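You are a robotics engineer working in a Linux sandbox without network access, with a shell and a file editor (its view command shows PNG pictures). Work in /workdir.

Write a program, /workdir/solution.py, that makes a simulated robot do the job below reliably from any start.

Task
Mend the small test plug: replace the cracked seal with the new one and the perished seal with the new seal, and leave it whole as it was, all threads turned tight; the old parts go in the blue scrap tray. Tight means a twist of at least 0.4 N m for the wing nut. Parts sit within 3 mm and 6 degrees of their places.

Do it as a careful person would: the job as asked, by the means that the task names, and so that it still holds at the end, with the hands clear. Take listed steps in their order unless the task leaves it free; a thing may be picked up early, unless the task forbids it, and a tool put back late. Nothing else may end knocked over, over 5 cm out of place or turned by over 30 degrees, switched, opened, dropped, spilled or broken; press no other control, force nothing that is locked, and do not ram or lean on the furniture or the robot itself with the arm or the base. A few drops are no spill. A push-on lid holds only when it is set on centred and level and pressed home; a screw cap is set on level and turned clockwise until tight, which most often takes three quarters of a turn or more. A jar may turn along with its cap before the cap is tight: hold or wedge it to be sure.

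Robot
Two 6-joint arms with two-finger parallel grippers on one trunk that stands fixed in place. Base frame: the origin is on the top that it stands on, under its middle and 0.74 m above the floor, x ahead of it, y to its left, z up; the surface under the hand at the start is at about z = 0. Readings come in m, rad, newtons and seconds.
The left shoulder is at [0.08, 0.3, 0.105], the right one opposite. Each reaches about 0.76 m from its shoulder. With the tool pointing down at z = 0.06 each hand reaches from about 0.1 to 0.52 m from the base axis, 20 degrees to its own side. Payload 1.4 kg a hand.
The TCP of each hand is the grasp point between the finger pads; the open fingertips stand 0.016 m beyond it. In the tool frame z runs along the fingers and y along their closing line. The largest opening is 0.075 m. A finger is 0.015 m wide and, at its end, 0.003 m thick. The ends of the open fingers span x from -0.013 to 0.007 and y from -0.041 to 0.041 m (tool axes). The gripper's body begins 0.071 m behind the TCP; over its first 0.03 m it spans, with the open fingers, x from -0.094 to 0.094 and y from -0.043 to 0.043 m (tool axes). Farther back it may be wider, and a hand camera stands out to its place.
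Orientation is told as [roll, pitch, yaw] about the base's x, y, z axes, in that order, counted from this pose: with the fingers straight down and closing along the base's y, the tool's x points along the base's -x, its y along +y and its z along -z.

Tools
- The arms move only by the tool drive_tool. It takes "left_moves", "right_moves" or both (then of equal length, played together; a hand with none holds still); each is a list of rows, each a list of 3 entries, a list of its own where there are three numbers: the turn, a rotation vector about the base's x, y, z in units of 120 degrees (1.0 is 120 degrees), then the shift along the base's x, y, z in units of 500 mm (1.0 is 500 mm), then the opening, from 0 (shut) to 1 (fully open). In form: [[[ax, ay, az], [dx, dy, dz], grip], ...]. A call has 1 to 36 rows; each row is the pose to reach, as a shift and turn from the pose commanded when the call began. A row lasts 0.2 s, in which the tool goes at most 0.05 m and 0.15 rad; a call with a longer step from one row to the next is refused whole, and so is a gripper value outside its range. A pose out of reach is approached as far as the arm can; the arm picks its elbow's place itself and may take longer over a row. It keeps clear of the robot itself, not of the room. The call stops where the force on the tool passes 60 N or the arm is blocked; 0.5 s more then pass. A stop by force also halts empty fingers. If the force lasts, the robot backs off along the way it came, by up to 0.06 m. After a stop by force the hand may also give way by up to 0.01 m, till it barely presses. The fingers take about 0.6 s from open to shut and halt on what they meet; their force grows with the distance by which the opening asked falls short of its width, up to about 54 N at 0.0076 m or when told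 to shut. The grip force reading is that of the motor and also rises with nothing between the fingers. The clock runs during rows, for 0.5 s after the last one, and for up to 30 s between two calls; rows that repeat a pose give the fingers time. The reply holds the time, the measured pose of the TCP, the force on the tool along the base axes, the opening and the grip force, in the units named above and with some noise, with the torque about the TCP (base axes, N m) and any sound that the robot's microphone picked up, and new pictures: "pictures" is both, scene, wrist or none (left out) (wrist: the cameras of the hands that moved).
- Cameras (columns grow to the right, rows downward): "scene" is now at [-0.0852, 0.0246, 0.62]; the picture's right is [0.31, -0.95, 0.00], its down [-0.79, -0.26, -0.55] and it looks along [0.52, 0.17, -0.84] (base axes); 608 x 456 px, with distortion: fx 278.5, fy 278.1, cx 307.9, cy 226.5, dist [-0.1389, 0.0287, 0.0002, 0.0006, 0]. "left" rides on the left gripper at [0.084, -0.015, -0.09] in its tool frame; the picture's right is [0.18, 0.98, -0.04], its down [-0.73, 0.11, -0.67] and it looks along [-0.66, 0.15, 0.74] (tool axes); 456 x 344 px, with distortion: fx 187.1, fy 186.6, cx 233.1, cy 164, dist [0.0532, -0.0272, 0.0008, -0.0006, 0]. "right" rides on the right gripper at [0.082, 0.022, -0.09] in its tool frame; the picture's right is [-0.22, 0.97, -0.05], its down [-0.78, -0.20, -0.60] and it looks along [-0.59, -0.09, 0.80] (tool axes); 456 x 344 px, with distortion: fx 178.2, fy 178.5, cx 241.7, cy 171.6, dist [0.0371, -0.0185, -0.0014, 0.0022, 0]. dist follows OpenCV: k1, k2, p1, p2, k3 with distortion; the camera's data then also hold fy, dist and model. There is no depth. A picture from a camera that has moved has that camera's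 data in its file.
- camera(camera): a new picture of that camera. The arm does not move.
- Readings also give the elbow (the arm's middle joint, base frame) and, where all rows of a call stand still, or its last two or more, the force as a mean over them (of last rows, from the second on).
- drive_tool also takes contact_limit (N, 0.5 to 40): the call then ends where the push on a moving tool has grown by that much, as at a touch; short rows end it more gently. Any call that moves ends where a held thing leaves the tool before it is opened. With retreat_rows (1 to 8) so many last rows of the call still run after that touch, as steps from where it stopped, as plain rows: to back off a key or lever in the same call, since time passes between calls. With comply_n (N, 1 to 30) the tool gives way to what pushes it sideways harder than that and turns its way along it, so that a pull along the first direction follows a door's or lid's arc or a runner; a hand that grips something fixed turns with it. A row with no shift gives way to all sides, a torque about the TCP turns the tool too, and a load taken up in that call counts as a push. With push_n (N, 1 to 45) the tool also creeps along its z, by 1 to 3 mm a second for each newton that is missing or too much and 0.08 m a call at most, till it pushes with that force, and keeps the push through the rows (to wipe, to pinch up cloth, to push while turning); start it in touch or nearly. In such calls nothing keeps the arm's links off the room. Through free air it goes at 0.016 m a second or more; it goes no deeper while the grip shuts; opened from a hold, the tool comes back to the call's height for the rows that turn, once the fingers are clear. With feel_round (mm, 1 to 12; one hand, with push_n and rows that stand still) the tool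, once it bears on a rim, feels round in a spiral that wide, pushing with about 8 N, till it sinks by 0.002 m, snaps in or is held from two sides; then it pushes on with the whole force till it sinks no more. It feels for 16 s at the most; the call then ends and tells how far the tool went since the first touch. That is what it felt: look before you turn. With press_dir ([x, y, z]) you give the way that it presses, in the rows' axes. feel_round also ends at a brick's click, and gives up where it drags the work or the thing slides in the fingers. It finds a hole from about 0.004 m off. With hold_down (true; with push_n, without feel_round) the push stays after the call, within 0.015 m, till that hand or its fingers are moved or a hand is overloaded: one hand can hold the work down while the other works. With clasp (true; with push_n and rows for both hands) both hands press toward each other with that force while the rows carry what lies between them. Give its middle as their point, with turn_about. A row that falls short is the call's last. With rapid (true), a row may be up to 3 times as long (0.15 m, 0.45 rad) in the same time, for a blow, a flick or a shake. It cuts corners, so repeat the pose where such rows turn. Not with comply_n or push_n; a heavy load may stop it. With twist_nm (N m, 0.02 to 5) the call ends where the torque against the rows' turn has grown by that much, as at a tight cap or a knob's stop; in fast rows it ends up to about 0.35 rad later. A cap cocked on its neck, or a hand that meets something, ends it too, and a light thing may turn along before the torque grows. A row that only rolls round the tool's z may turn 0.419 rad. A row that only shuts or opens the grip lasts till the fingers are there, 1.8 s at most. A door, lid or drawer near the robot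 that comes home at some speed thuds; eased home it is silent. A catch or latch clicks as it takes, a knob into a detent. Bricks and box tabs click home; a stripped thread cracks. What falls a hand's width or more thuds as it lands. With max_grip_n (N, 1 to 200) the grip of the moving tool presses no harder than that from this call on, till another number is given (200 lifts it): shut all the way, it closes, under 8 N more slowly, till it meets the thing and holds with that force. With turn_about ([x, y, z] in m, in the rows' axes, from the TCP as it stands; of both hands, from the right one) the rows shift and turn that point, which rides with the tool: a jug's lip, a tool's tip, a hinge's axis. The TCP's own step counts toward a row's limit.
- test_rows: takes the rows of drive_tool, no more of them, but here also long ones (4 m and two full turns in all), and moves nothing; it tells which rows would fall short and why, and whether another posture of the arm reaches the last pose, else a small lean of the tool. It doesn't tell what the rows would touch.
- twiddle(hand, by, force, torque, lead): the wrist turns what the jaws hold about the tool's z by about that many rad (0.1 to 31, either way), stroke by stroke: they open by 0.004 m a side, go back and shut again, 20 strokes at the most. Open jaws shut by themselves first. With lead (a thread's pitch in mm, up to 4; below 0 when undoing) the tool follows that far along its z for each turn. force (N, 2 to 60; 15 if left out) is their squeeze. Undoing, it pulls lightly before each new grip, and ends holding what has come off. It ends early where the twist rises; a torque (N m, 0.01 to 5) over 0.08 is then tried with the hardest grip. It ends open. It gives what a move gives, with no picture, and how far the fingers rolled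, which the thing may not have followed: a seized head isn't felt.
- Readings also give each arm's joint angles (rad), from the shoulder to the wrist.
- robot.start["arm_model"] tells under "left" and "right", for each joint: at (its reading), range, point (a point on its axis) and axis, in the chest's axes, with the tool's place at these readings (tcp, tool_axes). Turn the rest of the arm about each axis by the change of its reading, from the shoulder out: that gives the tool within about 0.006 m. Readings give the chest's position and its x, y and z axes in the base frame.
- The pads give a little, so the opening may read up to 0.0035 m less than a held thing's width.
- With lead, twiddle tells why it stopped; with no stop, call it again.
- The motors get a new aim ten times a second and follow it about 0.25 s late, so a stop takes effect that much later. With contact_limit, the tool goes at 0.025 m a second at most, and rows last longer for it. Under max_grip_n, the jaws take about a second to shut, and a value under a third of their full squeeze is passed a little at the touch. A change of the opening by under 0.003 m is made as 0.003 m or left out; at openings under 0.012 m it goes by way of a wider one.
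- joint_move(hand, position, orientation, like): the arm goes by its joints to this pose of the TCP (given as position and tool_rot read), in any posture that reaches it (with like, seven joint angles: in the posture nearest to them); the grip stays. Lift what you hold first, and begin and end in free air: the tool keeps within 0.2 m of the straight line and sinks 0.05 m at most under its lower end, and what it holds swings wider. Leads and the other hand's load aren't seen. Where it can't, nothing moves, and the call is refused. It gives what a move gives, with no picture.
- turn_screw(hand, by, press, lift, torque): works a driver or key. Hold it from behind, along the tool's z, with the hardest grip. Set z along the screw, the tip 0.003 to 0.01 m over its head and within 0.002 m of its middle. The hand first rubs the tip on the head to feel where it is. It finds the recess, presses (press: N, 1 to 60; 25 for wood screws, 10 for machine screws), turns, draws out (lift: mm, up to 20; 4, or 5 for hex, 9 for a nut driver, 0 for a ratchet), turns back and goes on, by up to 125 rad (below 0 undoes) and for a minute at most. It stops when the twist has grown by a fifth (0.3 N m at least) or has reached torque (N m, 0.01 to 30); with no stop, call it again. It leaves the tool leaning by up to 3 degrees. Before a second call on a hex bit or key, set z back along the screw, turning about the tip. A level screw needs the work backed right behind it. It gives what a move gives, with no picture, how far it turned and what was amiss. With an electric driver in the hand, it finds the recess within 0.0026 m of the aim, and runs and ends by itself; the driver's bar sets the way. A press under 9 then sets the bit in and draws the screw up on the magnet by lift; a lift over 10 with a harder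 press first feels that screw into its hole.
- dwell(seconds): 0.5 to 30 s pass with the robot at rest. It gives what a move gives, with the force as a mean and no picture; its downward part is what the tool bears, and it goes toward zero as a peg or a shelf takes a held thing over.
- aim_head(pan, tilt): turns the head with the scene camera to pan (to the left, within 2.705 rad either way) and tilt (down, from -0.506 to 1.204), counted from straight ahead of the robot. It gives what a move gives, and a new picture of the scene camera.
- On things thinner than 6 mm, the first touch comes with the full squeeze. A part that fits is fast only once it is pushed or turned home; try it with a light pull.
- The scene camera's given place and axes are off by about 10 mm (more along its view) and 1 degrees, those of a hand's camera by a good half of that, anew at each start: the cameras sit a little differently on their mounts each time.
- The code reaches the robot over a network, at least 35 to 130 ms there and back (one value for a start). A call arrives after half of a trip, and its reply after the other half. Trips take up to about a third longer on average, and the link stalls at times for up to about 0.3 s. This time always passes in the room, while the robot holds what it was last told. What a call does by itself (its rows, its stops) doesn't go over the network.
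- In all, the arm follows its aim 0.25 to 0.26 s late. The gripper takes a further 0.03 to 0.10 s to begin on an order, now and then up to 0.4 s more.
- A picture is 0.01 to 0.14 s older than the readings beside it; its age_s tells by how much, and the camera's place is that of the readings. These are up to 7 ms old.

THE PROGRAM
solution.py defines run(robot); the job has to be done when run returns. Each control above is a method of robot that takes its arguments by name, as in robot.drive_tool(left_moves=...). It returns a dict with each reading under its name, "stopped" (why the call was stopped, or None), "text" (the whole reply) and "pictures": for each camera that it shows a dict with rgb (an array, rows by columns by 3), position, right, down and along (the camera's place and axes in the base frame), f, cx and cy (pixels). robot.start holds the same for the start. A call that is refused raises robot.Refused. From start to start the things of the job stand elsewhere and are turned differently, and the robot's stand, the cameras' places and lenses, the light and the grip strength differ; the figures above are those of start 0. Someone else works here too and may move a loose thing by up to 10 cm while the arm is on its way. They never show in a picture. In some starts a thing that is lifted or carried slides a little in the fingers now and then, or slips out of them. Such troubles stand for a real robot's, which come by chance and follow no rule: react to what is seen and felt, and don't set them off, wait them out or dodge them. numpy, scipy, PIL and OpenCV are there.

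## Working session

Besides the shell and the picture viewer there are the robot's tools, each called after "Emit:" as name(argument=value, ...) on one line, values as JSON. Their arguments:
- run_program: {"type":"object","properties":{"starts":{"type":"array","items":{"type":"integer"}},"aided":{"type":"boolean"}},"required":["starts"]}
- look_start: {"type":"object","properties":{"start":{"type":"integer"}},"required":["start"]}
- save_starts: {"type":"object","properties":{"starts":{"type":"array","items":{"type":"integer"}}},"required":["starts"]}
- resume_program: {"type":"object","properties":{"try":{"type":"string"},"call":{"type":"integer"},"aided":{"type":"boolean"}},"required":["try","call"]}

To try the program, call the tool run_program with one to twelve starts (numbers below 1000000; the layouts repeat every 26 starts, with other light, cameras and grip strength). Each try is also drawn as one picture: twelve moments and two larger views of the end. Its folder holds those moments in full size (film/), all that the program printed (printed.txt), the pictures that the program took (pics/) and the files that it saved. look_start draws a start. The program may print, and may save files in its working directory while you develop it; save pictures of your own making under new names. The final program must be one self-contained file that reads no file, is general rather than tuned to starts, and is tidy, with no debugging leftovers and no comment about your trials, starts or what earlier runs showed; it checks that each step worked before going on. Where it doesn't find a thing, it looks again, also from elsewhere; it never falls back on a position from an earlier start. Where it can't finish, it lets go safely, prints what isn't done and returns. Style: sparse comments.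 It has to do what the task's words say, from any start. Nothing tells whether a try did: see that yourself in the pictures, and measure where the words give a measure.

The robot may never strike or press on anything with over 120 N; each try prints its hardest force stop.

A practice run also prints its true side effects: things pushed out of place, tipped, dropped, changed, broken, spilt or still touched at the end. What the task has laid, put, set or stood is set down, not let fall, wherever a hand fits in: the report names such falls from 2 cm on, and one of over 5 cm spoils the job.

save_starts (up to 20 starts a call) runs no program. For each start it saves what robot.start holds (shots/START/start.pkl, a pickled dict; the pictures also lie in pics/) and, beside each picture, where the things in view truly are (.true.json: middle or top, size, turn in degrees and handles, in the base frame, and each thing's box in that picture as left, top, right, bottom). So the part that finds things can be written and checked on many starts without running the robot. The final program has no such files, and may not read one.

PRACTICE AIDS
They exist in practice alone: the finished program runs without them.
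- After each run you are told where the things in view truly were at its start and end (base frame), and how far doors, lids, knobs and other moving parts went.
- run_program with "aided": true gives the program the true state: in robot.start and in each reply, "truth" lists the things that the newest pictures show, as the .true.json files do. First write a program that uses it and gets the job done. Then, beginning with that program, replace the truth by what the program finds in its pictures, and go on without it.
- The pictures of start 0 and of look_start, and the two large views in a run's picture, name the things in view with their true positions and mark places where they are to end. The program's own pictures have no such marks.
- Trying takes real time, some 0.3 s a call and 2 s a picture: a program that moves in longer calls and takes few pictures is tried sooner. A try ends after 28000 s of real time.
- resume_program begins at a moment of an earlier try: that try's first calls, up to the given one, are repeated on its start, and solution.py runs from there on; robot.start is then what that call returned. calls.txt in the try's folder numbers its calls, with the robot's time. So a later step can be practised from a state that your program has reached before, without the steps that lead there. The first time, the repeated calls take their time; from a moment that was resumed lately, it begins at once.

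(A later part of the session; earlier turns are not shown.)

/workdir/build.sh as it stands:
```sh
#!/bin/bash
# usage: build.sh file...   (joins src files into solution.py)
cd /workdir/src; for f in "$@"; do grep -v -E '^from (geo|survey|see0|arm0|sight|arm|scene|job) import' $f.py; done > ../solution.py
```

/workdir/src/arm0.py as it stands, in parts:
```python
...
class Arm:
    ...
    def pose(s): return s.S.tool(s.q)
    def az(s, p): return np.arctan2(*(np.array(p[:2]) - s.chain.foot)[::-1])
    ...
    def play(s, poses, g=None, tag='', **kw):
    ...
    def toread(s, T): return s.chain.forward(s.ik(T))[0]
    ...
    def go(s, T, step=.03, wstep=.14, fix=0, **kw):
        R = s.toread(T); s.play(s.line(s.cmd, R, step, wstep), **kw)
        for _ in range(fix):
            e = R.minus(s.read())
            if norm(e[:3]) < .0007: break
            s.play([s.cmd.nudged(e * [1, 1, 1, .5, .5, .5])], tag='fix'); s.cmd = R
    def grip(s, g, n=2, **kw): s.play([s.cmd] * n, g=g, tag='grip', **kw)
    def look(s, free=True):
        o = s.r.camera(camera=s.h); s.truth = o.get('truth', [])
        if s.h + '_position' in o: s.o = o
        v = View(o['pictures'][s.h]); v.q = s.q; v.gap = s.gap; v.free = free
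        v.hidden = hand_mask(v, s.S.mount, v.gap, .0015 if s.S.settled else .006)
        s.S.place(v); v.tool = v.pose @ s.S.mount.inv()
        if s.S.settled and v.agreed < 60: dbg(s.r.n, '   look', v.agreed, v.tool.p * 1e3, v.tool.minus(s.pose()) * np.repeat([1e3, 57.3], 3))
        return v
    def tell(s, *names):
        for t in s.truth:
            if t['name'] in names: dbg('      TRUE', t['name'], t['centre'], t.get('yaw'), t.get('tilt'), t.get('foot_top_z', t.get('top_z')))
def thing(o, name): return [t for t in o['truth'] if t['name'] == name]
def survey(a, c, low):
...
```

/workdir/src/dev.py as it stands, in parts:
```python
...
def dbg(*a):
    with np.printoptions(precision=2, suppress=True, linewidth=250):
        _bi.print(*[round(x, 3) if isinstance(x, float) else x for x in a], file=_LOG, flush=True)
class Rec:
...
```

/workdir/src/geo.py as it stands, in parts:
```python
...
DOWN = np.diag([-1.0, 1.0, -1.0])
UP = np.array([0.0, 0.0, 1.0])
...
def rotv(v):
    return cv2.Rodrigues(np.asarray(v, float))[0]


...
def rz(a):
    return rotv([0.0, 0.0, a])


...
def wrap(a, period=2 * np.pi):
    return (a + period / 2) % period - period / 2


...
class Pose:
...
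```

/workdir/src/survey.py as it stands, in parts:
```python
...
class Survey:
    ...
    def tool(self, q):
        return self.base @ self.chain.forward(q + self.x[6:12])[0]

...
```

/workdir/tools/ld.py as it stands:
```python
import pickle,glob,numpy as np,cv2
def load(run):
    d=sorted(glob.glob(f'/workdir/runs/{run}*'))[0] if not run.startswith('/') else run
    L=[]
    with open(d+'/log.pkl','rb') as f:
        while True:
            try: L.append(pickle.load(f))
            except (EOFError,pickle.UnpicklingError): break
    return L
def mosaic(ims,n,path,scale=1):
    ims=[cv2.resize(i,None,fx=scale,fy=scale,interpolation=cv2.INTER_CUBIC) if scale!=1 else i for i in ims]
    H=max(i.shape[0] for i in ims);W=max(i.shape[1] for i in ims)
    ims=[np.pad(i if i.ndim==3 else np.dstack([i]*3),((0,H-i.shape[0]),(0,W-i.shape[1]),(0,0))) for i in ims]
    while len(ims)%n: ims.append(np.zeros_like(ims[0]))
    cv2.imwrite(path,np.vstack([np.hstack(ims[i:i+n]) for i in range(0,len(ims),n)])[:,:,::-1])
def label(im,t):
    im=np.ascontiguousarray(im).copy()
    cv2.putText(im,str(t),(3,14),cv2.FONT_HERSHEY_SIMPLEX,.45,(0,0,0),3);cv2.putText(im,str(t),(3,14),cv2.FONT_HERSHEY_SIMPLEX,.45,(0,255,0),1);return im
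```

```bash
cd /workdir && ls runs runs/006* && cat runs/006*/trace.txt | cut -c1-230 | sed -n 1,140p
```

```text
runs:
003_start0
004_start1
004_start12
004_start22
004_start7
005_start0
005_start26
006_start0

runs/006_start0:
calls.txt
film
film.png
log.pkl
pics
printed.txt
solution.py
trace.txt
x [-1.45  2.32 -0.87 -0.37 -0.27 -0.01 -0.    0.17  0.32 -0.99  0.15 -2.25 -0.86  0.13 -0.74] [ 0.52  0.49 -0.46 -0.09]
plug [319.97 149.67 129.42] [319.25 149.25 110.62  41.54] [0.07 0.14 0.07 0.14 0.11 0.11]
      TRUE wing nut [0.318, 0.148, 0.127] -139.0 0 [0.11, 0.144]
      TRUE test plug body [0.318, 0.148, 0.081] -139.0 0 [0.032, 0.13]
      TRUE leaflet [0.475, -0.131, 0.137] -136.0 0 [0.0, 0.274]
27 grip [320.1 150.2 128.2] [-138.4    0.4   -0.1] lag [-0.3 -0.5 -0.6  0.2 -0.3 -0. ] F [0.4, -0.1, -0.1] T [0.03, 0.09, 0.04] gap 30.4 42.6
28 turn [319.9 150.7 130.2] [40.8  0.1  0.1] lag [-0.2 -0.4 -1.3 -0.1 -0.1  0.7] F [0.2, -0.2, 1.3] T [-0.03, -0.2, -0.03] gap 30.4 43.5
29 pull [319.2 150.6 130.6] [41.   0.3  0.3] lag [ 0.3 -0.7  6.7 -0.3 -0.4  0.6] F [-2.0, 1.1, -4.8] T [-0.09, -0.03, -0.03] gap 30.4 43.5
      TRUE wing nut [0.318, 0.148, 0.128] 41.0 0 [0.111, 0.145]
      TRUE test plug body [0.318, 0.148, 0.081] -136.0 0 [0.032, 0.13]
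39 grip [319.6 149.9 128.3] [-138.7    0.4    0.2] lag [ 0.4 -0.4  0.3 -0.1 -0.3  0.2] F [0.4, -0.1, 0.2] T [0.07, 0.11, -0.02] gap 30.8 42.0
40 turn [321.  150.4 130. ] [40.8  0.3 -0. ] lag [-0.6 -0.6 -0.2  0.  -0.3  0.8] F [-1.6, 0.6, 0.2] T [-0.05, -0.13, 0.0] gap 30.8 41.7
41 pull [319.4 150.3 130.6] [40.9  0.8  0.2] lag [ 0.  -0.6  7.5 -0.1 -0.7  0.7] F [-0.8, 1.1, -3.9] T [-0.1, 0.0, -0.03] gap 30.8 41.8
      TRUE wing nut [0.319, 0.148, 0.13] -140.0 1 [0.113, 0.147]
      TRUE test plug body [0.318, 0.148, 0.081] -136.0 1 [0.032, 0.13]
50 grip [320.1 149.4 129.4] [-138.7    0.2    0.2] lag [-0.1 -0.2  0.5 -0.3 -0.2  0.1] F [0.5, 0.1, -0.6] T [-0.01, 0.05, 0.01] gap 30.4 43.1
51 turn [320.6 150.2 131.4] [40.5  0.4  0.1] lag [-0.4 -0.2 -0.3 -0.  -0.5  1.1] F [-0.8, -0.5, 1.6] T [-0.13, -0.21, -0.05] gap 30.4 43.3
52 pull [319.6 150.2 131.6] [40.9  0.7  0.2] lag [ 0.3 -0.2  7.4 -0.2 -0.7  0.7] F [-1.6, 0.6, -3.8] T [-0.12, 0.0, -0.03] gap 30.4 42.9
      TRUE wing nut [0.318, 0.148, 0.131] 39.0 1 [0.114, 0.148]
      TRUE test plug body [0.318, 0.148, 0.081] -136.0 1 [0.032, 0.13]
62 grip [320.  150.1 130.8] [-138.4    0.1    0.1] lag [ 0.3 -0.4  0.2 -0.1 -0.2 -0. ] F [-0.7, -0.2, 0.7] T [-0.06, -0.15, 0.01] gap 30.4 41.3
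63 turn [320.5 150.2 132.2] [40.6 -0.1  0.1] lag [-0.4 -0.3 -0.1 -0.2  0.   0.9] F [2.1, 1.0, 2.2] T [-0.12, -0.04, -0.07] gap 30.4 41.5
64 pull [319.1 150.7 132.6] [40.9  0.3  0.3] lag [ 0.7 -1.1  7.4 -0.3 -0.2  0.7] F [-1.1, 0.4, -6.6] T [-0.09, 0.02, -0.02] gap 30.4 41.1
      TRUE wing nut [0.318, 0.148, 0.132] -142.0 0 [0.115, 0.149]
      TRUE test plug body [0.318, 0.148, 0.081] -136.0 0 [0.032, 0.13]
74 grip [319.6 150.4 131.6] [-138.6    0.     0.1] lag [ 0.5 -0.5 -0.2  0.1  0.   0.1] F [-0.7, 1.1, 0.5] T [0.01, 0.01, -0.02] gap 30.4 42.5
75 turn [319.7 149.4 133.6] [40.4  0.5  0.6] lag [ 0.2  0.4 -0.9 -0.5 -0.4  1.1] F [-0.6, 2.4, 0.9] T [-0.24, -0.09, -0.07] gap 30.4 43.1
76 pull [320.4 150.1 134.2] [40.8  0.9  0.7] lag [-0.5 -0.5  6.5 -0.6 -0.9  0.8] F [-1.1, 0.4, -2.8] T [-0.06, -0.07, -0.06] gap 30.4 43.1
      TRUE wing nut [0.319, 0.147, 0.133] 37.0 1 [0.116, 0.15]
      TRUE test plug body [0.318, 0.148, 0.081] -136.0 1 [0.032, 0.13]
85 grip [319.4 149.9 132.5] [-138.7    0.1    0.2] lag [ 0.3 -0.1  0.2 -0.2 -0.1  0.2] F [-1.0, 0.4, 0.5] T [0.07, 0.09, 0.01] gap 30.4 42.3
86 turn [320.1 150.2 134.3] [40.3  0.3  0. ] lag [-0.1 -0.2 -0.5  0.1 -0.4  1.2] F [0.3, -0.3, 3.5] T [-0.06, -0.21, -0.07] gap 30.4 42.0
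87 pull [319.6 150.4 134.7] [40.5  0.9  0.2] lag [ 0.2 -0.2  7.1 -0.1 -0.8  1.1] F [-5.1, 1.8, -5.6] T [-0.11, -0.11, -0.01] gap 30.4 42.3
      TRUE wing nut [0.319, 0.148, 0.134] -147.0 1 [0.117, 0.151]
      TRUE test plug body [0.318, 0.148, 0.081] -136.0 1 [0.032, 0.13]
97 grip [319.5 149.7 133.5] [-138.7    0.1    0.1] lag [ 0.4  0.1  0.3 -0.  -0.1  0.2] F [0.7, 0.0, 0.5] T [-0.1, -0.07, 0.02] gap 30.4 42.7
98 turn [321.5 150.4 135.5] [40.7  0.2  0.2] lag [-1.2 -0.9 -0.6 -0.2 -0.2  0.8] F [3.3, -0.8, 1.2] T [-0.07, 0.01, -0.09] gap 30.4 41.7
99 pull [320.5 150.8 135.2] [40.7  0.8  0.5] lag [-0.9 -0.8  7.4 -0.4 -0.7  0.8] F [-1.5, 0.8, -3.1] T [-0.08, -0.02, -0.07] gap 30.4 42.2
      TRUE wing nut [0.318, 0.148, 0.135] 33.0 1 [0.118, 0.152]
      TRUE test plug body [0.318, 0.148, 0.081] -136.0 1 [0.032, 0.13]
109 grip [319.5 149.6 134.8] [-138.6   -0.     0. ] lag [ 0.3 -0.1 -0.  -0.1  0.   0.1] F [1.5, 0.1, 0.9] T [0.11, 0.13, -0.03] gap 30.8 40.6
110 turn [319.7 148.4 136.7] [40.6  0.2  0.4] lag [ 0.5  1.2 -0.6 -0.5 -0.4  1. ] F [1.4, 1.2, 2.8] T [-0.26, -0.11, -0.1] gap 30.8 41.3
111 pull [319.4 149.8 136.6] [40.8  1.   0.7] lag [ 0.3  0.3  6.9 -0.6 -0.9  0.6] F [-2.6, 0.1, -3.9] T [-0.07, -0.05, -0.06] gap 30.8 40.8
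      TRUE wing nut [0.319, 0.147, 0.136] -157.0 1 [0.119, 0.153]
      TRUE test plug body [0.318, 0.148, 0.081] -137.0 1 [0.032, 0.13]
121 grip [347.5 158.9 159.4] [-137.9  -11.1    2. ] lag [-28.   -9.5 -22.7  -2.   11.1  -0.3] F [-4.4, 0.7, 24.5] T [-0.01, 0.06, -0.06] gap 0.0 10.7
122 turn [339.7 162.2 124.4] [42.  -8.6 -0.8] lag [-20.1 -12.5  12.9   0.9   8.6  -0.6] F [1.4, 4.1, 12.4] T [0.06, -0.07, -0.05] gap 0.0 11.0
123 pull [339.7 162.1 125.1] [42.2 -8.2 -0.7] lag [-19.6 -12.2  20.5   0.8   8.1  -0.6] F [1.6, 3.1, 7.5] T [0.08, -0.01, -0.02] gap 0.0 10.9
      TRUE wing nut [0.317, 0.148, 0.134] -25.0 0 [0.117, 0.151]
      TRUE test plug body [0.317, 0.148, 0.081] -139.0 0 [0.032, 0.13]
133 grip [328.6 141.4 149.2] [-139.1   -4.    -2.6] lag [ -8.2   8.  -11.6   2.6   4.    0.5] F [-0.8, -0.9, 11.2] T [-0.14, 0.2, 0.02] gap 8.2 41.4
134 turn [331.1 155.3 151.3] [-66.6  -5.2  -1.9] lag [ -8.8  -6.5 -13.   -1.3   5.7 108.1] F [-0.8, 0.2, 0.1] T [0.02, 0.03, -0.03] gap 0.0 0.1 stopped in row 10 (left hand): the held thing left the tool; the commanded pose is now
135 pull [324.5 147.1 148. ] [41.7 -2.6 -1.4] lag [-4.5  2.3 -1.7  1.4  2.5 -0.2] F [-0.4, -0.6, 1.0] T [0.03, 0.02, -0.06] gap 0.0 0.1
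      TRUE wing nut [0.317, 0.148, 0.134] -44.0 0 [0.117, 0.151]
      TRUE test plug body [0.317, 0.148, 0.081] -138.0 0 [0.032, 0.13]
145 grip [334.1 167.3 159.1] [-137.4   -7.3    4.6] lag [-14.8 -18.  -20.6  -4.6   7.4  -0.7] F [-1.9, 1.9, 21.6] T [-0.03, 0.09, -0.03] gap 0.0 3.2
146 turn [337.7 135.1 158.7] [ 40.6 -11.1  -6.9] lag [-17.7  14.8 -19.    6.8  11.    0.2] F [-2.7, 2.9, 21.1] T [0.17, -0.18, -0.02] gap 0.0 3.5
147 pull [337.  135.1 160.1] [ 40.9 -10.7  -7.2] lag [-17.2  14.6 -13.1   7.1  10.7  -0.2] F [-2.5, 2.8, 18.7] T [0.13, -0.16, 0.0] gap 0.0 3.6
      TRUE wing nut [0.321, 0.145, 0.133] -23.0 3 [0.114, 0.152]
      TRUE test plug body [0.319, 0.147, 0.082] -139.0 3 [0.031, 0.132]
157 grip [338.7 137.4 160. ] [-139.6   -7.5   -4.1] lag [-19.3  12.2 -20.6   4.1   7.6   0.9] F [-2.4, -1.6, 17.6] T [-0.15, 0.05, 0.0] gap 0.0 21.3
158 turn [324.2 153.2 147.8] [-31.1  -5.1  -4.6] lag [-2.  -3.5 -7.6  2.3  7.2 72.4] F [1.0, -0.4, -0.6] T [0.02, -0.03, 0.01] gap 0.0 0.1 stops so far: 1, the hardest at 60 N stopped in row 16 (left hand): the force on the tool p
159 pull [323.3 147.4 145.8] [41.4 -0.4 -0.7] lag [-3.1  2.1  2.2  0.6  0.4  0.2] F [2.0, -0.3, 0.7] T [0.01, -0.04, -0.05] gap 0.0 0.0 stops so far: 1, the hardest at 60 N
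      TRUE wing nut [0.318, 0.148, 0.132] -29.0 0 [0.115, 0.149]
      TRUE test plug body [0.318, 0.148, 0.081] -138.0 0 [0.032, 0.13]
```

View /workdir/start0/pics/000_scene.png

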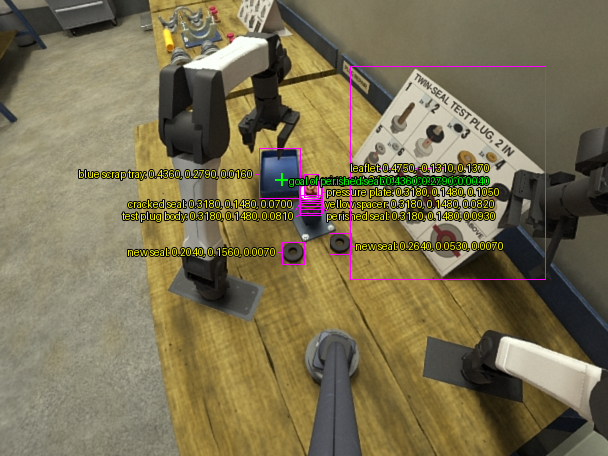

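```bash
cd /workdir && ls shots/0 shots/0/pics && python3 - <<'E'
import json,glob,pickle,numpy as np
for s in range(26):
    T={}
    seals=[]
    for f in glob.glob(f'shots/{s}/**/*.true.json',recursive=True):
        d=json.load(open(f)); d=d if isinstance(d,list) else d.get('things',d)
        for t in d:
            if t['name']=='new seal':
                if t['centre'] not in seals: seals.append(t['centre'])
            else: T[t['name']]=t
    st=pickle.load(open(f'shots/{s}/start.pkl','rb'))
    def rr(c): return '(%4d,%4d) L%3d R%3d'%(c[0]*1e3,c[1]*1e3,1e3*np.hypot(c[0]-.06,c[1]-.3),1e3*np.hypot(c[0]-.06,c[1]+.3))
    lf=T['leaflet']
    print(s,'P',rr(T['wing nut']['centre']),'T',rr(T['blue scrap tray']['centre']),'S',*[rr(c) for c in seals],'LF',lf['centre'][:2],int(lf['yaw']),'|',np.round(st['left_position'],2)[[0,2]],np.round(st['right_position'],2)[[0,2]])
print(st['arm_model']['left']['range'])
E
```

```text
shots/0:
pics
start.pkl

shots/0/pics:
000_left.json
000_left.png
000_left.true.json
000_right.json
000_right.png
000_right.true.json
000_scene.json
000_scene.png
000_scene.true.json
0 P ( 318, 148) L299 R516 T ( 436, 279) L376 R690 S ( 264,  53) L320 R407 ( 204, 156) L203 R478 LF [0.475, -0.131] -136 | [0.4  0.13] [0.3  0.18]
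1 P ( 351, -13) L427 R408 T ( 286, 266) L228 R609 S ( 213,  65) L280 R395 ( 264,-287) L621 R204 LF [0.602, 0.013] -104 | [0.4  0.11] [0.4  0.12]
2 P ( 383, 119) L370 R529 T ( 617, 311) L557 R826 S ( 265, 261) L208 R597 ( 142, 155) L166 R462 LF [0.554, -0.038] -127 | [0.4  0.11] [0.39 0.12]
3 P ( 358,  43) L393 R454 T ( 264, 313) L204 R646 S ( 390,-228) L622 R337 ( 436,-117) L561 R418 LF [0.637, -0.024] -83 | [0.4  0.11] [0.4  0.12]
4 P ( 385,  42) L414 R471 T ( 361, 349) L304 R715 S ( 463,  63) L467 R542 ( 176,-215) L527 R143 LF [0.663, -0.017] -96 | [0.4  0.11] [0.4  0.12]
5 P ( 360, 186) L320 R571 T ( 509, 336) L450 R778 S ( 222,  22) L321 R360 ( 453,  94) L443 R556 LF [0.609, 0.014] -142 | [0.4  0.11] [0.39 0.12]
6 P ( 370, 166) L337 R559 T ( 447, 388) L396 R789 S ( 265, 181) L237 R522 ( 308,-103) L473 R316 LF [0.621, 0.066] -134 | [0.4  0.11] [0.4  0.12]
7 P ( 382, -48) L474 R408 T ( 317, 249) L262 R606 S ( 291, -65) L431 R329 ( 510,-302) L751 R450 LF [0.657, -0.091] -91 | [0.4  0.11] [0.4  0.12]
8 P ( 344, -61) L459 R371 T ( 583,   9) L598 R607 S ( 119,  59) L248 R363 ( 343,  52) L376 R451 LF [0.377, -0.35] -174 | [0.4  0.12] [0.39 0.13]
9 P ( 296, 165) L271 R521 T ( 494, 347) L436 R779 S ( 155, 229) L118 R537 ( 371,  49) L399 R467 LF [0.537, -0.043] -128 | [0.4  0.12] [0.31 0.12]
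10 P ( 343,  64) L368 R461 T ( 269, 330) L211 R663 S ( 400, -29) L473 R434 ( 375,-294) L672 R315 LF [0.561, 0.058] -93 | [0.4  0.11] [0.4  0.12]
11 P ( 356, 214) L308 R593 T ( 457, 373) L403 R781 S ( 227,  35) L313 R374 ( 327,  54) L363 R443 LF [0.649, 0.043] -141 | [0.4  0.13] [0.39 0.13]
12 P ( 366, -55) L468 R391 T ( 346, 210) L299 R584 S ( 445,-213) L641 R394 ( 233, -48) L388 R305 LF [0.651, -0.055] -90 | [0.4 0.1] [0.4  0.12]
13 P ( 357, 206) L311 R586 T ( 419, 367) L365 R757 S ( 306, 137) L295 R501 ( 224, 230) L178 R554 LF [0.578, 0.06] -130 | [0.4 0.1] [0.39 0.13]
14 P ( 394, 139) L370 R551 T ( 540, 369) L484 R823 S ( 111, 101) L205 R404 ( 250, 146) L244 R484 LF [0.526, -0.077] -130 | [0.4  0.12] [0.31 0.13]
15 P ( 318, 131) L308 R502 T ( 536, 299) L476 R765 S ( 139, 259) L 89 R564 ( 456, 187) L411 R627 LF [0.496, -0.048] -135 | [0.4  0.12] [0.31 0.13]
16 P ( 356, -34) L446 R397 T ( 398, 237) L343 R634 S ( 201,-116) L439 R231 ( 475,-189) L641 R429 LF [0.648, -0.124] -80 | [0.4  0.11] [0.4  0.12]
17 P ( 378, 142) L355 R544 T ( 495, 377) L441 R804 S ( 293,  -7) L385 R374 ( 224, 170) L209 R497 LF [0.542, 0.01] -137 | [0.4  0.11] [0.4  0.12]
18 P ( 392, 216) L342 R613 T ( 560, 314) L500 R791 S ( 299, -10) L391 R375 ( 340,  66) L364 R460 LF [0.619, 0.02] -145 | [0.4 0.1] [0.39 0.12]
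19 P ( 380, 236) L326 R624 T ( 590, 418) L542 R892 S ( 292, 157) L272 R512 ( 110,  91) L214 R394 LF [0.516, 0.029] -156 | [0.4  0.15] [0.39 0.13]
20 P ( 340, -37) L438 R384 T ( 258, 166) L239 R506 S ( 347,-214) L588 R299 ( 454, -64) L536 R459 LF [0.573, 0.175] -45 | [0.31 0.13] [0.4  0.12]
21 P ( 338, 228) L287 R596 T ( 555, 395) L504 R853 S ( 226, 249) L173 R573 ( 464, 243) L408 R676 LF [0.599, 0.07] -136 | [0.4  0.12] [0.3  0.12]
22 P ( 388, -72) L495 R399 T ( 275, 121) L279 R472 S ( 288,-132) L488 R283 ( 488,-142) L615 R456 LF [0.61, 0.073] -86 | [0.4  0.11] [0.4  0.12]
23 P ( 315, -17) L406 R380 T ( 228, 238) L179 R563 S ( 262,-148) L491 R252 ( 269,-267) L604 R211 LF [0.585, 0.019] -91 | [0.4  0.11] [0.4  0.12]
24 P ( 246, 186) L218 R520 T ( 465, 390) L414 R800 S ( 140, 182) L142 R488 ( 192,  57) L276 R380 LF [0.373, -0.077] -142 | [0.4  0.13] [0.31 0.18]
25 P ( 401, 169) L365 R579 T ( 547, 371) L492 R829 S ( 248, 249) L194 R580 ( 323,  96) L332 R475 LF [0.628, 0.021] -142 | [0.4  0.11] [0.39 0.12]
[[-2.58309, 3.01942], [-1.53589, 2.05949], [0.0, 0.0], [0.03491, 3.05433], [-1.53589, 1.53589], [0.03491, 3.10669], [-2.05949, 2.05949]]
```

```bash
cd /workdir && cat > src/e5.py <<'E'
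HOLD = np.array([-.002, 0, .012])
def run(robot):
    robot = Rec(robot); a = Arm(robot, 'left')
    tau = 0. if abs(robot.start['pictures']['scene']['f'] - 278.5) < .2 else .26
    c = np.array(thing(robot.start, 'wing nut')[0]['centre']); low = np.array([.27, .28, 0])
    top, ang, t = survey(a, c, low); s = top[2] / .123; az = a.az(top)
    P = lambda z: np.r_[top[:2], z]
    def G(p, yaw, tilt):
        R = rz(yaw) @ rotv([0, -tilt, 0]) @ DOWN
        return Pose(R, p - R @ HOLD)
    hz = lambda: a.pose()(HOLD)[2]
    dbg(robot.test_rows(left_moves=[[[0, 0, 0], [-.5, .2, -.3], 1.], [[0, 0, 0], [.8, 0, 0], 1.], [[0, 0, 0], [0, 0, 0], 1.]]))
    a.go(G(low + UP * .18, 0, .2)); a.go(G(low + UP * .04, 0, 0))
    for tl in (-.26, 0, .17, .35, .52):
        a.go(G(low + UP * .02, 0, tl), g=.6)
        a.go(G(low - UP * .01, 0, tl), step=.002, contact_limit=4., tag='touch'); v = a.look(False)
        dbg('TOUCH', tl, hz() * 1e3, v.tool(HOLD) * 1e3)
        a.go(G(low + UP * .02, 0, tl))
    a.go(G(low + UP * .18, 0, .2), g=1.)
    yaw = az - 1.57 + wrap(ang - az + 1.57, np.pi)
    z = .1049 * s + .0085
    a.go(G(P(.165), az, .15)); a.go(G(P(.165), yaw, tau), fix=1)
    for k in range(16):
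        a.go(G(P(z), yaw, tau), step=.015, fix=1)
        a.grip(0., max_grip_n=45.)
        a.play([a.toread(G(P(z + .0012 * i / 24), yaw + np.pi * i / 24, tau)) for i in range(1, 25)], tag='turn')
        z0 = hz(); z += .0012
        a.go(G(P(z + .007), yaw + np.pi, tau), step=.002, tag='pull'); a.look(False); a.tell('wing nut', 'test plug body')
        if hz() > z0 + .004: break
        a.go(G(P(z), yaw + np.pi, tau)); a.play([a.cmd] * 2, g=1.)
        a.play([a.toread(G(P(z), yaw + np.pi * (24 - i) / 24, tau)) for i in range(1, 25)])
    a.go(G(P(.155), yaw + np.pi, tau), step=.005, tag='lift'); a.look(); a.tell('wing nut', 'test plug body')
    a.go(G(P(.155), az, tau)); a.look()
    spots = [np.array([x, y, 0]) for x, y in ((.28, .29), (.20, .26), (.28, .38), (.20, .35), (.35, .41))]
    def park(p, name):
        a.go(G(p + UP * .15, 0, tau)); a.go(G(p + UP * .02, 0, tau)); a.look(); a.go(G(p + UP * .006, 0, tau), step=.003, tag='down')
        a.grip(1., 3); a.go(G(p + UP * .06, 0, 0)); a.look(); a.tell(name); a.go(G(p + UP * .15, 0, tau))
    park(spots[0], 'wing nut')
    for name, foot, spot in zip(('pressure plate', 'perished seal', 'yellow spacer', 'cracked seal'), (.0949, .0824, .0724, .060), spots[1:]):
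        dbg(name)
        a.go(G(P(.15), az, tau), fix=1); a.look(); a.tell(name)
        z = foot * s + .009
        a.go(G(P(z), az, tau), step=.015, fix=2, tag='at'); a.look()
        a.grip(0., max_grip_n=12.); a.look(False)
        for dz in (.005, .01, .02, .035):
            if z + dz < .15: a.go(G(P(z + dz), az, tau), step=.004, tag='lift')
        a.go(G(P(.15), az, tau), step=.004, tag='lift'); a.look(); a.tell(name, 'test plug body')
        park(spot, name)
    a.go(G(P(.15), az, tau), fix=1); a.look()
    _pk.dump((a.S.x, top, tau), open('state.pkl', 'wb'))
E
./build.sh geo survey see0 dev arm0 e5
```

```text
(no output)
```

Emit:
run_program(starts=[0,26], aided=true)

```text
start 0: the program ran to its end; ended at 454 s after 276 calls; force stops 0; side effects: none; picture: runs/007_start0/film.png
truly, at the start (base frame, m): new seal middle [0.264, 0.053, 0.007]; yellow spacer middle [0.318, 0.148, 0.082], turned -139.0 degrees; new seal middle [0.204, 0.156, 0.007]; pressure plate middle [0.318, 0.148, 0.105], turned -139.0 degrees; wing nut middle [0.318, 0.148, 0.127], turned -139.0 degrees; cracked seal middle [0.318, 0.148, 0.07]; perished seal middle [0.318, 0.148, 0.093]; blue scrap tray inside top [0.436, 0.279, 0.004], turned -158.0 degrees; blue scrap tray middle [0.436, 0.279, 0.016], turned -158.0 degrees; test plug body middle [0.318, 0.148, 0.081], turned -139.0 degrees; leaflet middle [0.475, -0.131, 0.137], turned -136.0 degrees
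truly, at the end (base frame, m): new seal middle [0.264, 0.053, 0.007]; yellow spacer middle [0.207, 0.352, 0.005], turned -84.0 degrees; new seal middle [0.204, 0.156, 0.007]; pressure plate middle [0.196, 0.258, 0.005], turned -84.0 degrees; wing nut middle [0.278, 0.288, 0.017], turned -12.0 degrees; cracked seal middle [0.347, 0.408, 0.007]; perished seal middle [0.278, 0.378, 0.007]; blue scrap tray inside top [0.436, 0.279, 0.004], turned -158.0 degrees; test plug body middle [0.318, 0.148, 0.081], turned -137.0 degrees; blue scrap tray middle [0.436, 0.279, 0.016], turned -158.0 degrees; leaflet middle [0.475, -0.131, 0.137], turned -136.0 degrees

start 26: the program crashed; ended at 59 s after 48 calls; force stops 0; side effects: none; picture: runs/007_start26/film.png
truly, at the start (base frame, m): new seal middle [0.264, 0.053, 0.007]; yellow spacer middle [0.318, 0.148, 0.082], turned -138.0 degrees; new seal middle [0.204, 0.156, 0.007]; pressure plate middle [0.318, 0.148, 0.106], turned -139.0 degrees; wing nut middle [0.318, 0.148, 0.128], turned -139.0 degrees; cracked seal middle [0.318, 0.148, 0.07]; perished seal middle [0.318, 0.148, 0.094]; blue scrap tray inside top [0.436, 0.279, 0.004], turned -158.0 degrees; blue scrap tray middle [0.436, 0.279, 0.016], turned -158.0 degrees; test plug body middle [0.318, 0.148, 0.081], turned -139.0 degrees; leaflet middle [0.476, -0.13, 0.137], turned -136.0 degrees
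truly, at the end (base frame, m): new seal middle [0.264, 0.053, 0.007]; yellow spacer middle [0.318, 0.148, 0.082], turned -138.0 degrees; new seal middle [0.204, 0.156, 0.007]; pressure plate middle [0.318, 0.148, 0.106], turned -139.0 degrees; wing nut middle [0.318, 0.148, 0.128], turned -139.0 degrees; cracked seal middle [0.318, 0.148, 0.07]; perished seal middle [0.318, 0.148, 0.094]; blue scrap tray inside top [0.436, 0.279, 0.004], turned -158.0 degrees; test plug body middle [0.318, 0.148, 0.081], turned -139.0 degrees; blue scrap tray middle [0.436, 0.279, 0.016], turned -158.0 degrees; leaflet middle [0.476, -0.13, 0.137], turned -136.0 degrees
Traceback (most recent call last):
  File "solution.py", line 602, in run
    a.go(G(P(.165), az, .15)); a.go(G(P(.165), yaw, tau), fix=1)
                               ~~~~^^^^^^^^^^^^^^^^^^^^^^^^^^^^^
  File "solution.py", line 552, in go
    s.play([s.cmd.nudged(e * [1, 1, 1, .5, .5, .5])], tag='fix'); s.cmd = R
    ~~~~~~^^^^^^^^^^^^^^^^^^^^^^^^^^^^^^^^^^^^^^^^^^^^^^^^^^^^^^
  File "solution.py", line 539, in play
    s.o = s.r.drive_tool(**{s.h + '_moves': rows}, **kw); s.cmd = part[-1]
          ~~~~~~~~~~~~~~^^^^^^^^^^^^^^^^^^^^^^^^^^^^^^^^
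  File "solution.py", line 502, in f
    out = getattr(s._r, name)(**kw); s.n += 1
Refused: row 1 steps farther than a row can; nothing moved
```

```bash
cd /workdir && cut -c1-420 runs/007_start0/trace.txt | sed -n 6,7p; grep TOUCH runs/007_*/trace.txt; grep -v -E 'touch|TOUCH| turn | grip .*gap 3' runs/007_start0/trace.txt | sed -n '26,200p' | sed 's/lag \[[^]]*\]//; s/T \[[^]]*\]//' | cut -c1-130; python3 - <<'E'
import sys;sys.path.insert(0,'tools')
from ld import *
L=load('007_start26')
for n,kw,o,t in L[-2:]: print(o['text'][:900])
for n,kw,o,t in L:
    if n=='test_rows': print(o['text'])
E
```

```text
{'stopped': None, 'text': "left hand would fall short: row 1, 2, 3 (row 1: the arm would meet the robot's body; short by 0.059 m and 0.0 rad; another posture of the arm reaches the last pose)", 'left hand would fall short': "row 1, 2, 3 (row 1: the arm would meet the robot's body; short by 0.059 m and 0.0 rad; another posture of the arm reaches the last pose)", 'truth': [{'name': 'new seal', 'centre': [0.264, 0.053, 
26 touch [270.9 281.1  18.7] [ 0.3 14.7  0.2] lag [  0.6  -1.2 -16.5  -0.3   0.   -0.2] F [-0.3, -0.8, 0.5] T [0.03, 0.05, 0.0] gap 44.9 0.1 stopped in row 12 (left hand): the force on the tool changed by as much as was asked; the commanded pose now lies on the row's line, as far along as t
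runs/007_start0/trace.txt:TOUCH -0.26 6.56 [270.63 280.28   5.78]
runs/007_start0/trace.txt:TOUCH 0 3.879 [271.05 277.59   4.11]
runs/007_start0/trace.txt:TOUCH 0.17 4.942 [269.34 279.67   5.13]
runs/007_start0/trace.txt:TOUCH 0.35 5.997 [269.3  279.59   6.19]
runs/007_start0/trace.txt:TOUCH 0.52 7.164 [267.92 279.52   7.83]
runs/007_start26/trace.txt:TOUCH -0.26 6.516 [272.09 280.6    5.83]
runs/007_start26/trace.txt:TOUCH 0 4.335 [269.96 279.71   4.7 ]
runs/007_start26/trace.txt:TOUCH 0.17 5.356 [270.78 278.83   5.78]
runs/007_start26/trace.txt:TOUCH 0.35 6.24 [270.49 280.09   6.79]
runs/007_start26/trace.txt:TOUCH 0.52 7.178 [268.44 280.5    7.84]
102 pull [317.7 148.5 139.8] [40.7  0.3  0.9]  F [-0.9, 0.5, -3.3]  gap 30.4 42.4
      TRUE wing nut [0.317, 0.147, 0.135] 35.0 1 [0.118, 0.152]
      TRUE test plug body [0.318, 0.148, 0.081] -136.0 1 [0.032, 0.13]
110 pull [317.8 148.8 141.2] [40.8  0.4  0.8]  F [-1.1, 1.1, -4.8]  gap 30.4 42.7
      TRUE wing nut [0.318, 0.148, 0.136] -146.0 0 [0.119, 0.153]
      TRUE test plug body [0.318, 0.148, 0.081] -136.0 0 [0.032, 0.13]
119 pull [318.9 148.7 141.8] [40.7  1.   0.9]  F [-4.2, 2.7, -4.8]  gap 30.4 43.1
      TRUE wing nut [0.319, 0.147, 0.137] 33.0 1 [0.12, 0.154]
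      TRUE test plug body [0.318, 0.148, 0.081] -137.0 1 [0.032, 0.13]
128 pull [317.4 148.3 143.5] [40.8  0.3  0.7]  F [-0.4, 0.8, -3.5]  gap 30.8 42.1
      TRUE wing nut [0.318, 0.148, 0.138] -148.0 0 [0.121, 0.155]
      TRUE test plug body [0.318, 0.148, 0.081] -136.0 0 [0.032, 0.13]
136 pull [317.5 149.8 145. ] [41.1  0.2  0.8]  F [-2.9, 0.7, -6.1]  gap 30.4 42.4
      TRUE wing nut [0.318, 0.148, 0.139] 32.0 0 [0.122, 0.156]
      TRUE test plug body [0.318, 0.148, 0.081] -136.0 0 [0.032, 0.13]
145 pull [318.  148.5 145.6] [40.8  0.9  0.6]  F [-3.2, 2.1, -4.2]  gap 30.8 43.4
      TRUE wing nut [0.318, 0.147, 0.14] -149.0 1 [0.123, 0.157]
      TRUE test plug body [0.318, 0.148, 0.081] -136.0 1 [0.032, 0.13]
153 pull [317.4 147.9 147.2] [40.7  0.5  0.9]  F [-2.9, 1.3, -3.6]  gap 30.4 42.0
      TRUE wing nut [0.318, 0.148, 0.141] 30.0 0 [0.124, 0.158]
      TRUE test plug body [0.318, 0.148, 0.081] -136.0 0 [0.032, 0.13]
161 pull [318.3 149.  150.9] [40.9  0.2  0.9]  F [-1.8, 0.3, -1.8]  gap 30.4 42.4
      TRUE wing nut [0.318, 0.148, 0.146] -150.0 0 [0.129, 0.163]
      TRUE test plug body [0.318, 0.148, 0.081] -136.0 0 [0.032, 0.13]
169 pull [318.  148.9 153.8] [41.1  0.1  0.8]  F [-3.8, 1.1, -3.6]  gap 30.4 41.9
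      TRUE wing nut [0.319, 0.148, 0.147] 29.0 1 [0.13, 0.164]
      TRUE test plug body [0.318, 0.148, 0.081] -136.0 0 [0.032, 0.13]
171 lift [317.8 148.9 165.8] [41.1 -0.1  0.7]  F [-1.0, -0.4, -1.1]  gap 30.4 42.8
      TRUE wing nut [0.318, 0.148, 0.159] 29.0 1 [0.142, 0.177]
      TRUE test plug body [0.318, 0.148, 0.081] -136.0 0 [0.032, 0.13]
178 down [278.5 289.8  22.8] [ 0.  -0.2  0.5]  F [0.8, -1.0, 4.2]  gap 30.4 42.6
179 grip [278.3 289.4  20.7] [-0.1 -0.4  0.5]  F [-0.3, -0.8, 0.9]  gap 74.5 0.1
      TRUE wing nut [0.278, 0.288, 0.017] -12.0 0 [0.0, 0.034]
pressure plate
      TRUE pressure plate [0.317, 0.148, 0.106] -114.0 0 [0.101, 0.112]
186 at [316.7 151.1 120.6] [-30.    0.4   0.5]  F [3.5, -1.6, 1.4]  gap 74.5 0.0
190 grip [319.5 150.1 121.3] [-30.2  -0.2   0. ]  F [-0.3, 0.7, 0.0]  gap 52.3 8.5
192 lift [320.  149.7 124.4] [-30.2  -0.3  -0.1]  F [0.0, 0.4, -2.7]  gap 52.3 8.6
193 lift [320.1 149.7 129.1] [-30.2  -0.2  -0. ]  F [-1.3, 0.7, -4.1]  gap 52.3 8.0
194 lift [320.  148.9 139.4] [-30.3  -0.2  -0. ]  F [1.1, -1.4, -0.8]  gap 52.3 8.7
195 lift [319.9 149.5 154.4] [-30.2  -0.5  -0.2]  F [-1.8, -0.3, -1.9]  gap 52.3 9.0
196 lift [320.2 150.3 160.7] [-30.   -0.3  -0.1]  F [-3.9, 1.7, -4.9]  gap 52.3 8.3
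      TRUE pressure plate [0.319, 0.148, 0.146] -114.0 0 [0.14, 0.151]
      TRUE test plug body [0.318, 0.148, 0.081] -136.0 0 [0.032, 0.13]
201 down [198.9 259.1  19.3] [-0.5 -0.6  0.2]  F [-0.3, -0.7, -0.8]  gap 52.3 8.3
202 grip [198.9 259.   19.3] [-0.4 -0.6  0.2]  F [0.9, -0.6, -0.3]  gap 74.9 0.1
      TRUE pressure plate [0.196, 0.258, 0.005] -84.0 0 [0.0, 0.011]
perished seal
      TRUE perished seal [0.317, 0.15, 0.094] None None 0.101
209 at [317.2 151.1 107.7] [-30.2   0.5   0.5]  F [1.7, -1.3, 1.7]  gap 74.9 0.1
213 grip [318.1 151.2 107.9] [-30.2  -0.2  -0.3]  F [0.3, -0.2, 0.7]  gap 45.6 8.6
215 lift [318.3 150.8 110.4] [-30.3  -0.2  -0.2]  F [-0.7, 0.7, -0.7]  gap 45.6 8.7
216 lift [318.3 150.7 116.2] [-30.3  -0.3  -0.2]  F [0.4, 0.7, -1.8]  gap 45.6 8.1
217 lift [319.2 150.1 126.2] [-30.3  -0.3  -0.3]  F [-1.5, 0.8, -0.5]  gap 45.6 8.1
218 lift [318.4 150.4 142.5] [-30.3  -0.4  -0.3]  F [1.5, -0.7, 0.2]  gap 45.6 8.1
219 lift [319.3 150.4 161.3] [-30.2  -0.5  -0.4]  F [-1.1, 1.1, -0.7]  gap 45.6 8.4
      TRUE perished seal [0.319, 0.148, 0.148] None None 0.155
      TRUE test plug body [0.318, 0.148, 0.081] -136.0 0 [0.032, 0.13]
224 down [278.2 379.6  20.1] [-0.3 -0.4 -0.1]  F [-0.4, -1.1, 0.9]  gap 45.6 8.1
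225 grip [278.4 379.7  19.6] [-0.3 -0.5 -0. ]  F [0.0, -0.4, -0.4]  gap 74.5 0.0
      TRUE perished seal [0.278, 0.378, 0.007] None None 0.013
yellow spacer
      TRUE yellow spacer [0.317, 0.148, 0.082] -113.0 0 [0.077, 0.088]
231 at [318.4 150.   98.7] [-30.2   0.   -0.2]  F [0.8, 0.0, 0.5]  gap 74.5 0.0
235 grip [318.8 151.1  96.4] [-30.2  -0.2  -0. ]  F [-0.6, 0.5, 0.2]  gap 49.5 11.2
237 lift [318.5 150.9 101.1] [-30.2  -0.1   0. ]  F [-2.4, 1.4, -1.8]  gap 49.5 11.2
238 lift [318.6 150.8 104.6] [-30.2  -0.2  -0.1]  F [-1.3, 0.1, -0.9]  gap 49.5 11.7
239 lift [319.3 151.3 114.7] [-30.   -0.1   0. ]  F [-1.6, 0.5, -1.0]  gap 49.5 10.7
240 lift [319.4 151.1 129.5] [-30.   -0.2  -0. ]  F [-1.1, 0.4, -0.4]  gap 49.5 10.9
241 lift [319.5 150.8 161.3] [-30.2  -0.6  -0.2]  F [-1.8, 0.9, -1.0]  gap 49.5 11.6
      TRUE yellow spacer [0.319, 0.148, 0.147] -114.0 1 [0.142, 0.153]
      TRUE test plug body [0.318, 0.148, 0.081] -136.0 0 [0.032, 0.13]
246 down [199.2 351.1  61.2] [-0.2 -0.4  0.3]  F [-0.2, 0.2, -0.4]  gap 49.5 10.6
247 grip [198.7 351.   60.8] [-0.2 -0.3  0.3]  F [0.1, -0.2, -0.6]  gap 74.5 0.1
      TRUE yellow spacer [0.207, 0.352, 0.005] -84.0 0 [0.0, 0.011]
cracked seal
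      TRUE cracked seal [0.317, 0.149, 0.07] None None 0.077
254 at [319.2 150.2  86.5] [-30.2  -0.3  -0.2]  F [0.5, 0.1, 2.1]  gap 74.5 0.0
258 grip [317.3 150.3  83.1] [-30.   -0.    0.2]  F [0.1, 0.2, 0.0]  gap 45.6 9.3
260 lift [317.9 151.4  86.8] [-29.8  -0.    0.2]  F [1.3, -0.7, -1.7]  gap 45.2 8.8
261 lift [317.9 150.   90.4] [-30.    0.    0.3]  F [-1.1, 0.4, -1.3]  gap 45.2 8.4
262 lift [317.9 149.8  99.8] [-30.    0.2   0.3]  F [0.8, 0.5, -0.7]  gap 45.2 9.2
263 lift [317.8 150.4 113.6] [-29.9   0.4   0.5]  F [0.0, -0.3, -0.8]  gap 45.2 8.3
264 lift [317.9 150.  161.4] [-29.9  -0.4   0. ]  F [-0.8, 0.3, -1.7]  gap 45.2 8.2
      TRUE cracked seal [0.318, 0.148, 0.148] None None 0.155
      TRUE test plug body [0.318, 0.148, 0.081] -137.0 0 [0.032, 0.13]
269 down [347.7 409.8  20.2] [-0.1 -0.1  0.4]  F [-0.2, 0.4, 1.0]  gap 45.2 9.0
270 grip [347.8 409.2  19.7] [-0.2  0.   0.3]  F [0.2, -0.7, 1.2]  gap 74.9 0.0
      TRUE cracked seal [0.347, 0.408, 0.007] None None 0.013
t: 56.1
left_position: [0.3131, 0.1543, 0.1764]
left_tool_rot: [-0.01, -0.133, -0.469]
left_ft_force: [-0.3, 0.7, -0.9]
left_torque: [0.01, 0.02, -0.02]
left_finger_gap: 0.075
left_finger_force: 0.1
left_joint angles: [0.513, 0.141, 0.0, 1.454, 1.412, 1.567, 0.044]
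left_elbow: [0.1099, 0.272, 0.3661]
right_position: [0.3043, -0.2963, 0.1765]
right_tool_rot: [0.009, -0.475, -0.007]
right_ft_force: [-0.2, 0.2, -0.5]
right_torque: [0.0, -0.01, -0.01]
right_finger_gap: 0.075
right_finger_force: 0.0
right_joint angles: [0.012, -0.356, 0.0, 1.936, 1.087, 1.571, 0.017]
right_elbow: [-0.012, -0.3009, 0.3531]
left joints allow a turn about the tool's z of: [2.094, -2.094]
chest position: [-0.0002, 0.0001, 0.105]
chest axes: [[1.0, 0.0, 0.0], [0.0, 1.0, 0.0], [0.0, 0.0, 1.0]]
head pan, tilt: [0.637, 1.019]
t: 59.0
left_position: [0.321, 0.154, 0.175]
left_tool_rot: [-0.037, -0.241, -1.843]
left_ft_force: [0.3, -1.3, 1.2]
left_torque: [0.03, -0.02, 0.02]
left_finger_gap: 0.075
left_finger_force: 0.1
left_joint angles: [0.515, 0.143, 0.0, 1.449, 1.527, 1.328, -1.33]
left_elbow: [0.1099, 0.272, 0.3661]
left hand out of reach, approached as far as the arm can: row 11 (row 11: joint 4 at its end (1 is at the shoulder); short by 0.001 m and 0.105 rad)
right_position: [0.3044, -0.2963, 0.1765]
right_tool_rot: [0.009, -0.475, -0.007]
right_ft_force: [0.2, 0.5, -0.3]
right_torque: [0.0, 0.0, -0.03]
right_finger_gap: 0.075
right_finger_force: 0.0
right_joint angles: [0.012, -0.356, 0.0, 1.936, 1.087, 1.571, 0.017]
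right_elbow: [-0.012, -0.3009, 0.3531]
left joints allow a turn about the tool's z of: [0.698, -0.349]
chest position: [-0.0002, 0.0001, 0.105]
chest axes: [[1.0, 0.0, 0.0], [0.0, 1.0, 0.0
left hand would fall short: row 1, 2, 3 (row 1: the arm would meet the robot's body; short by 0.058 m and 0.0 rad; another posture of the arm reaches the last pose)
```

```bash
cd /workdir/tools && python3 - <<'E'
from ld import *
L=load('007_start0')
ims=[(n,o['pictures']['left']['rgb']) for n,(nm,kw,o,t) in enumerate(L) if 'left' in o.get('pictures',{}) and n>170]
print([n for n,_ in ims])
sel=[i for i in ims if i[0] in (174,181,184,189,197,204,207,220,227,230,242,249,252,265,272,276)]
mosaic([label(im,n) for n,im in sel],4,'../view/a.png',.9)
E
```

```text
[172, 174, 177, 181, 185, 189, 191, 197, 200, 204, 208, 212, 214, 220, 223, 227, 230, 234, 236, 242, 245, 249, 253, 257, 259, 265, 268, 272, 276]
```

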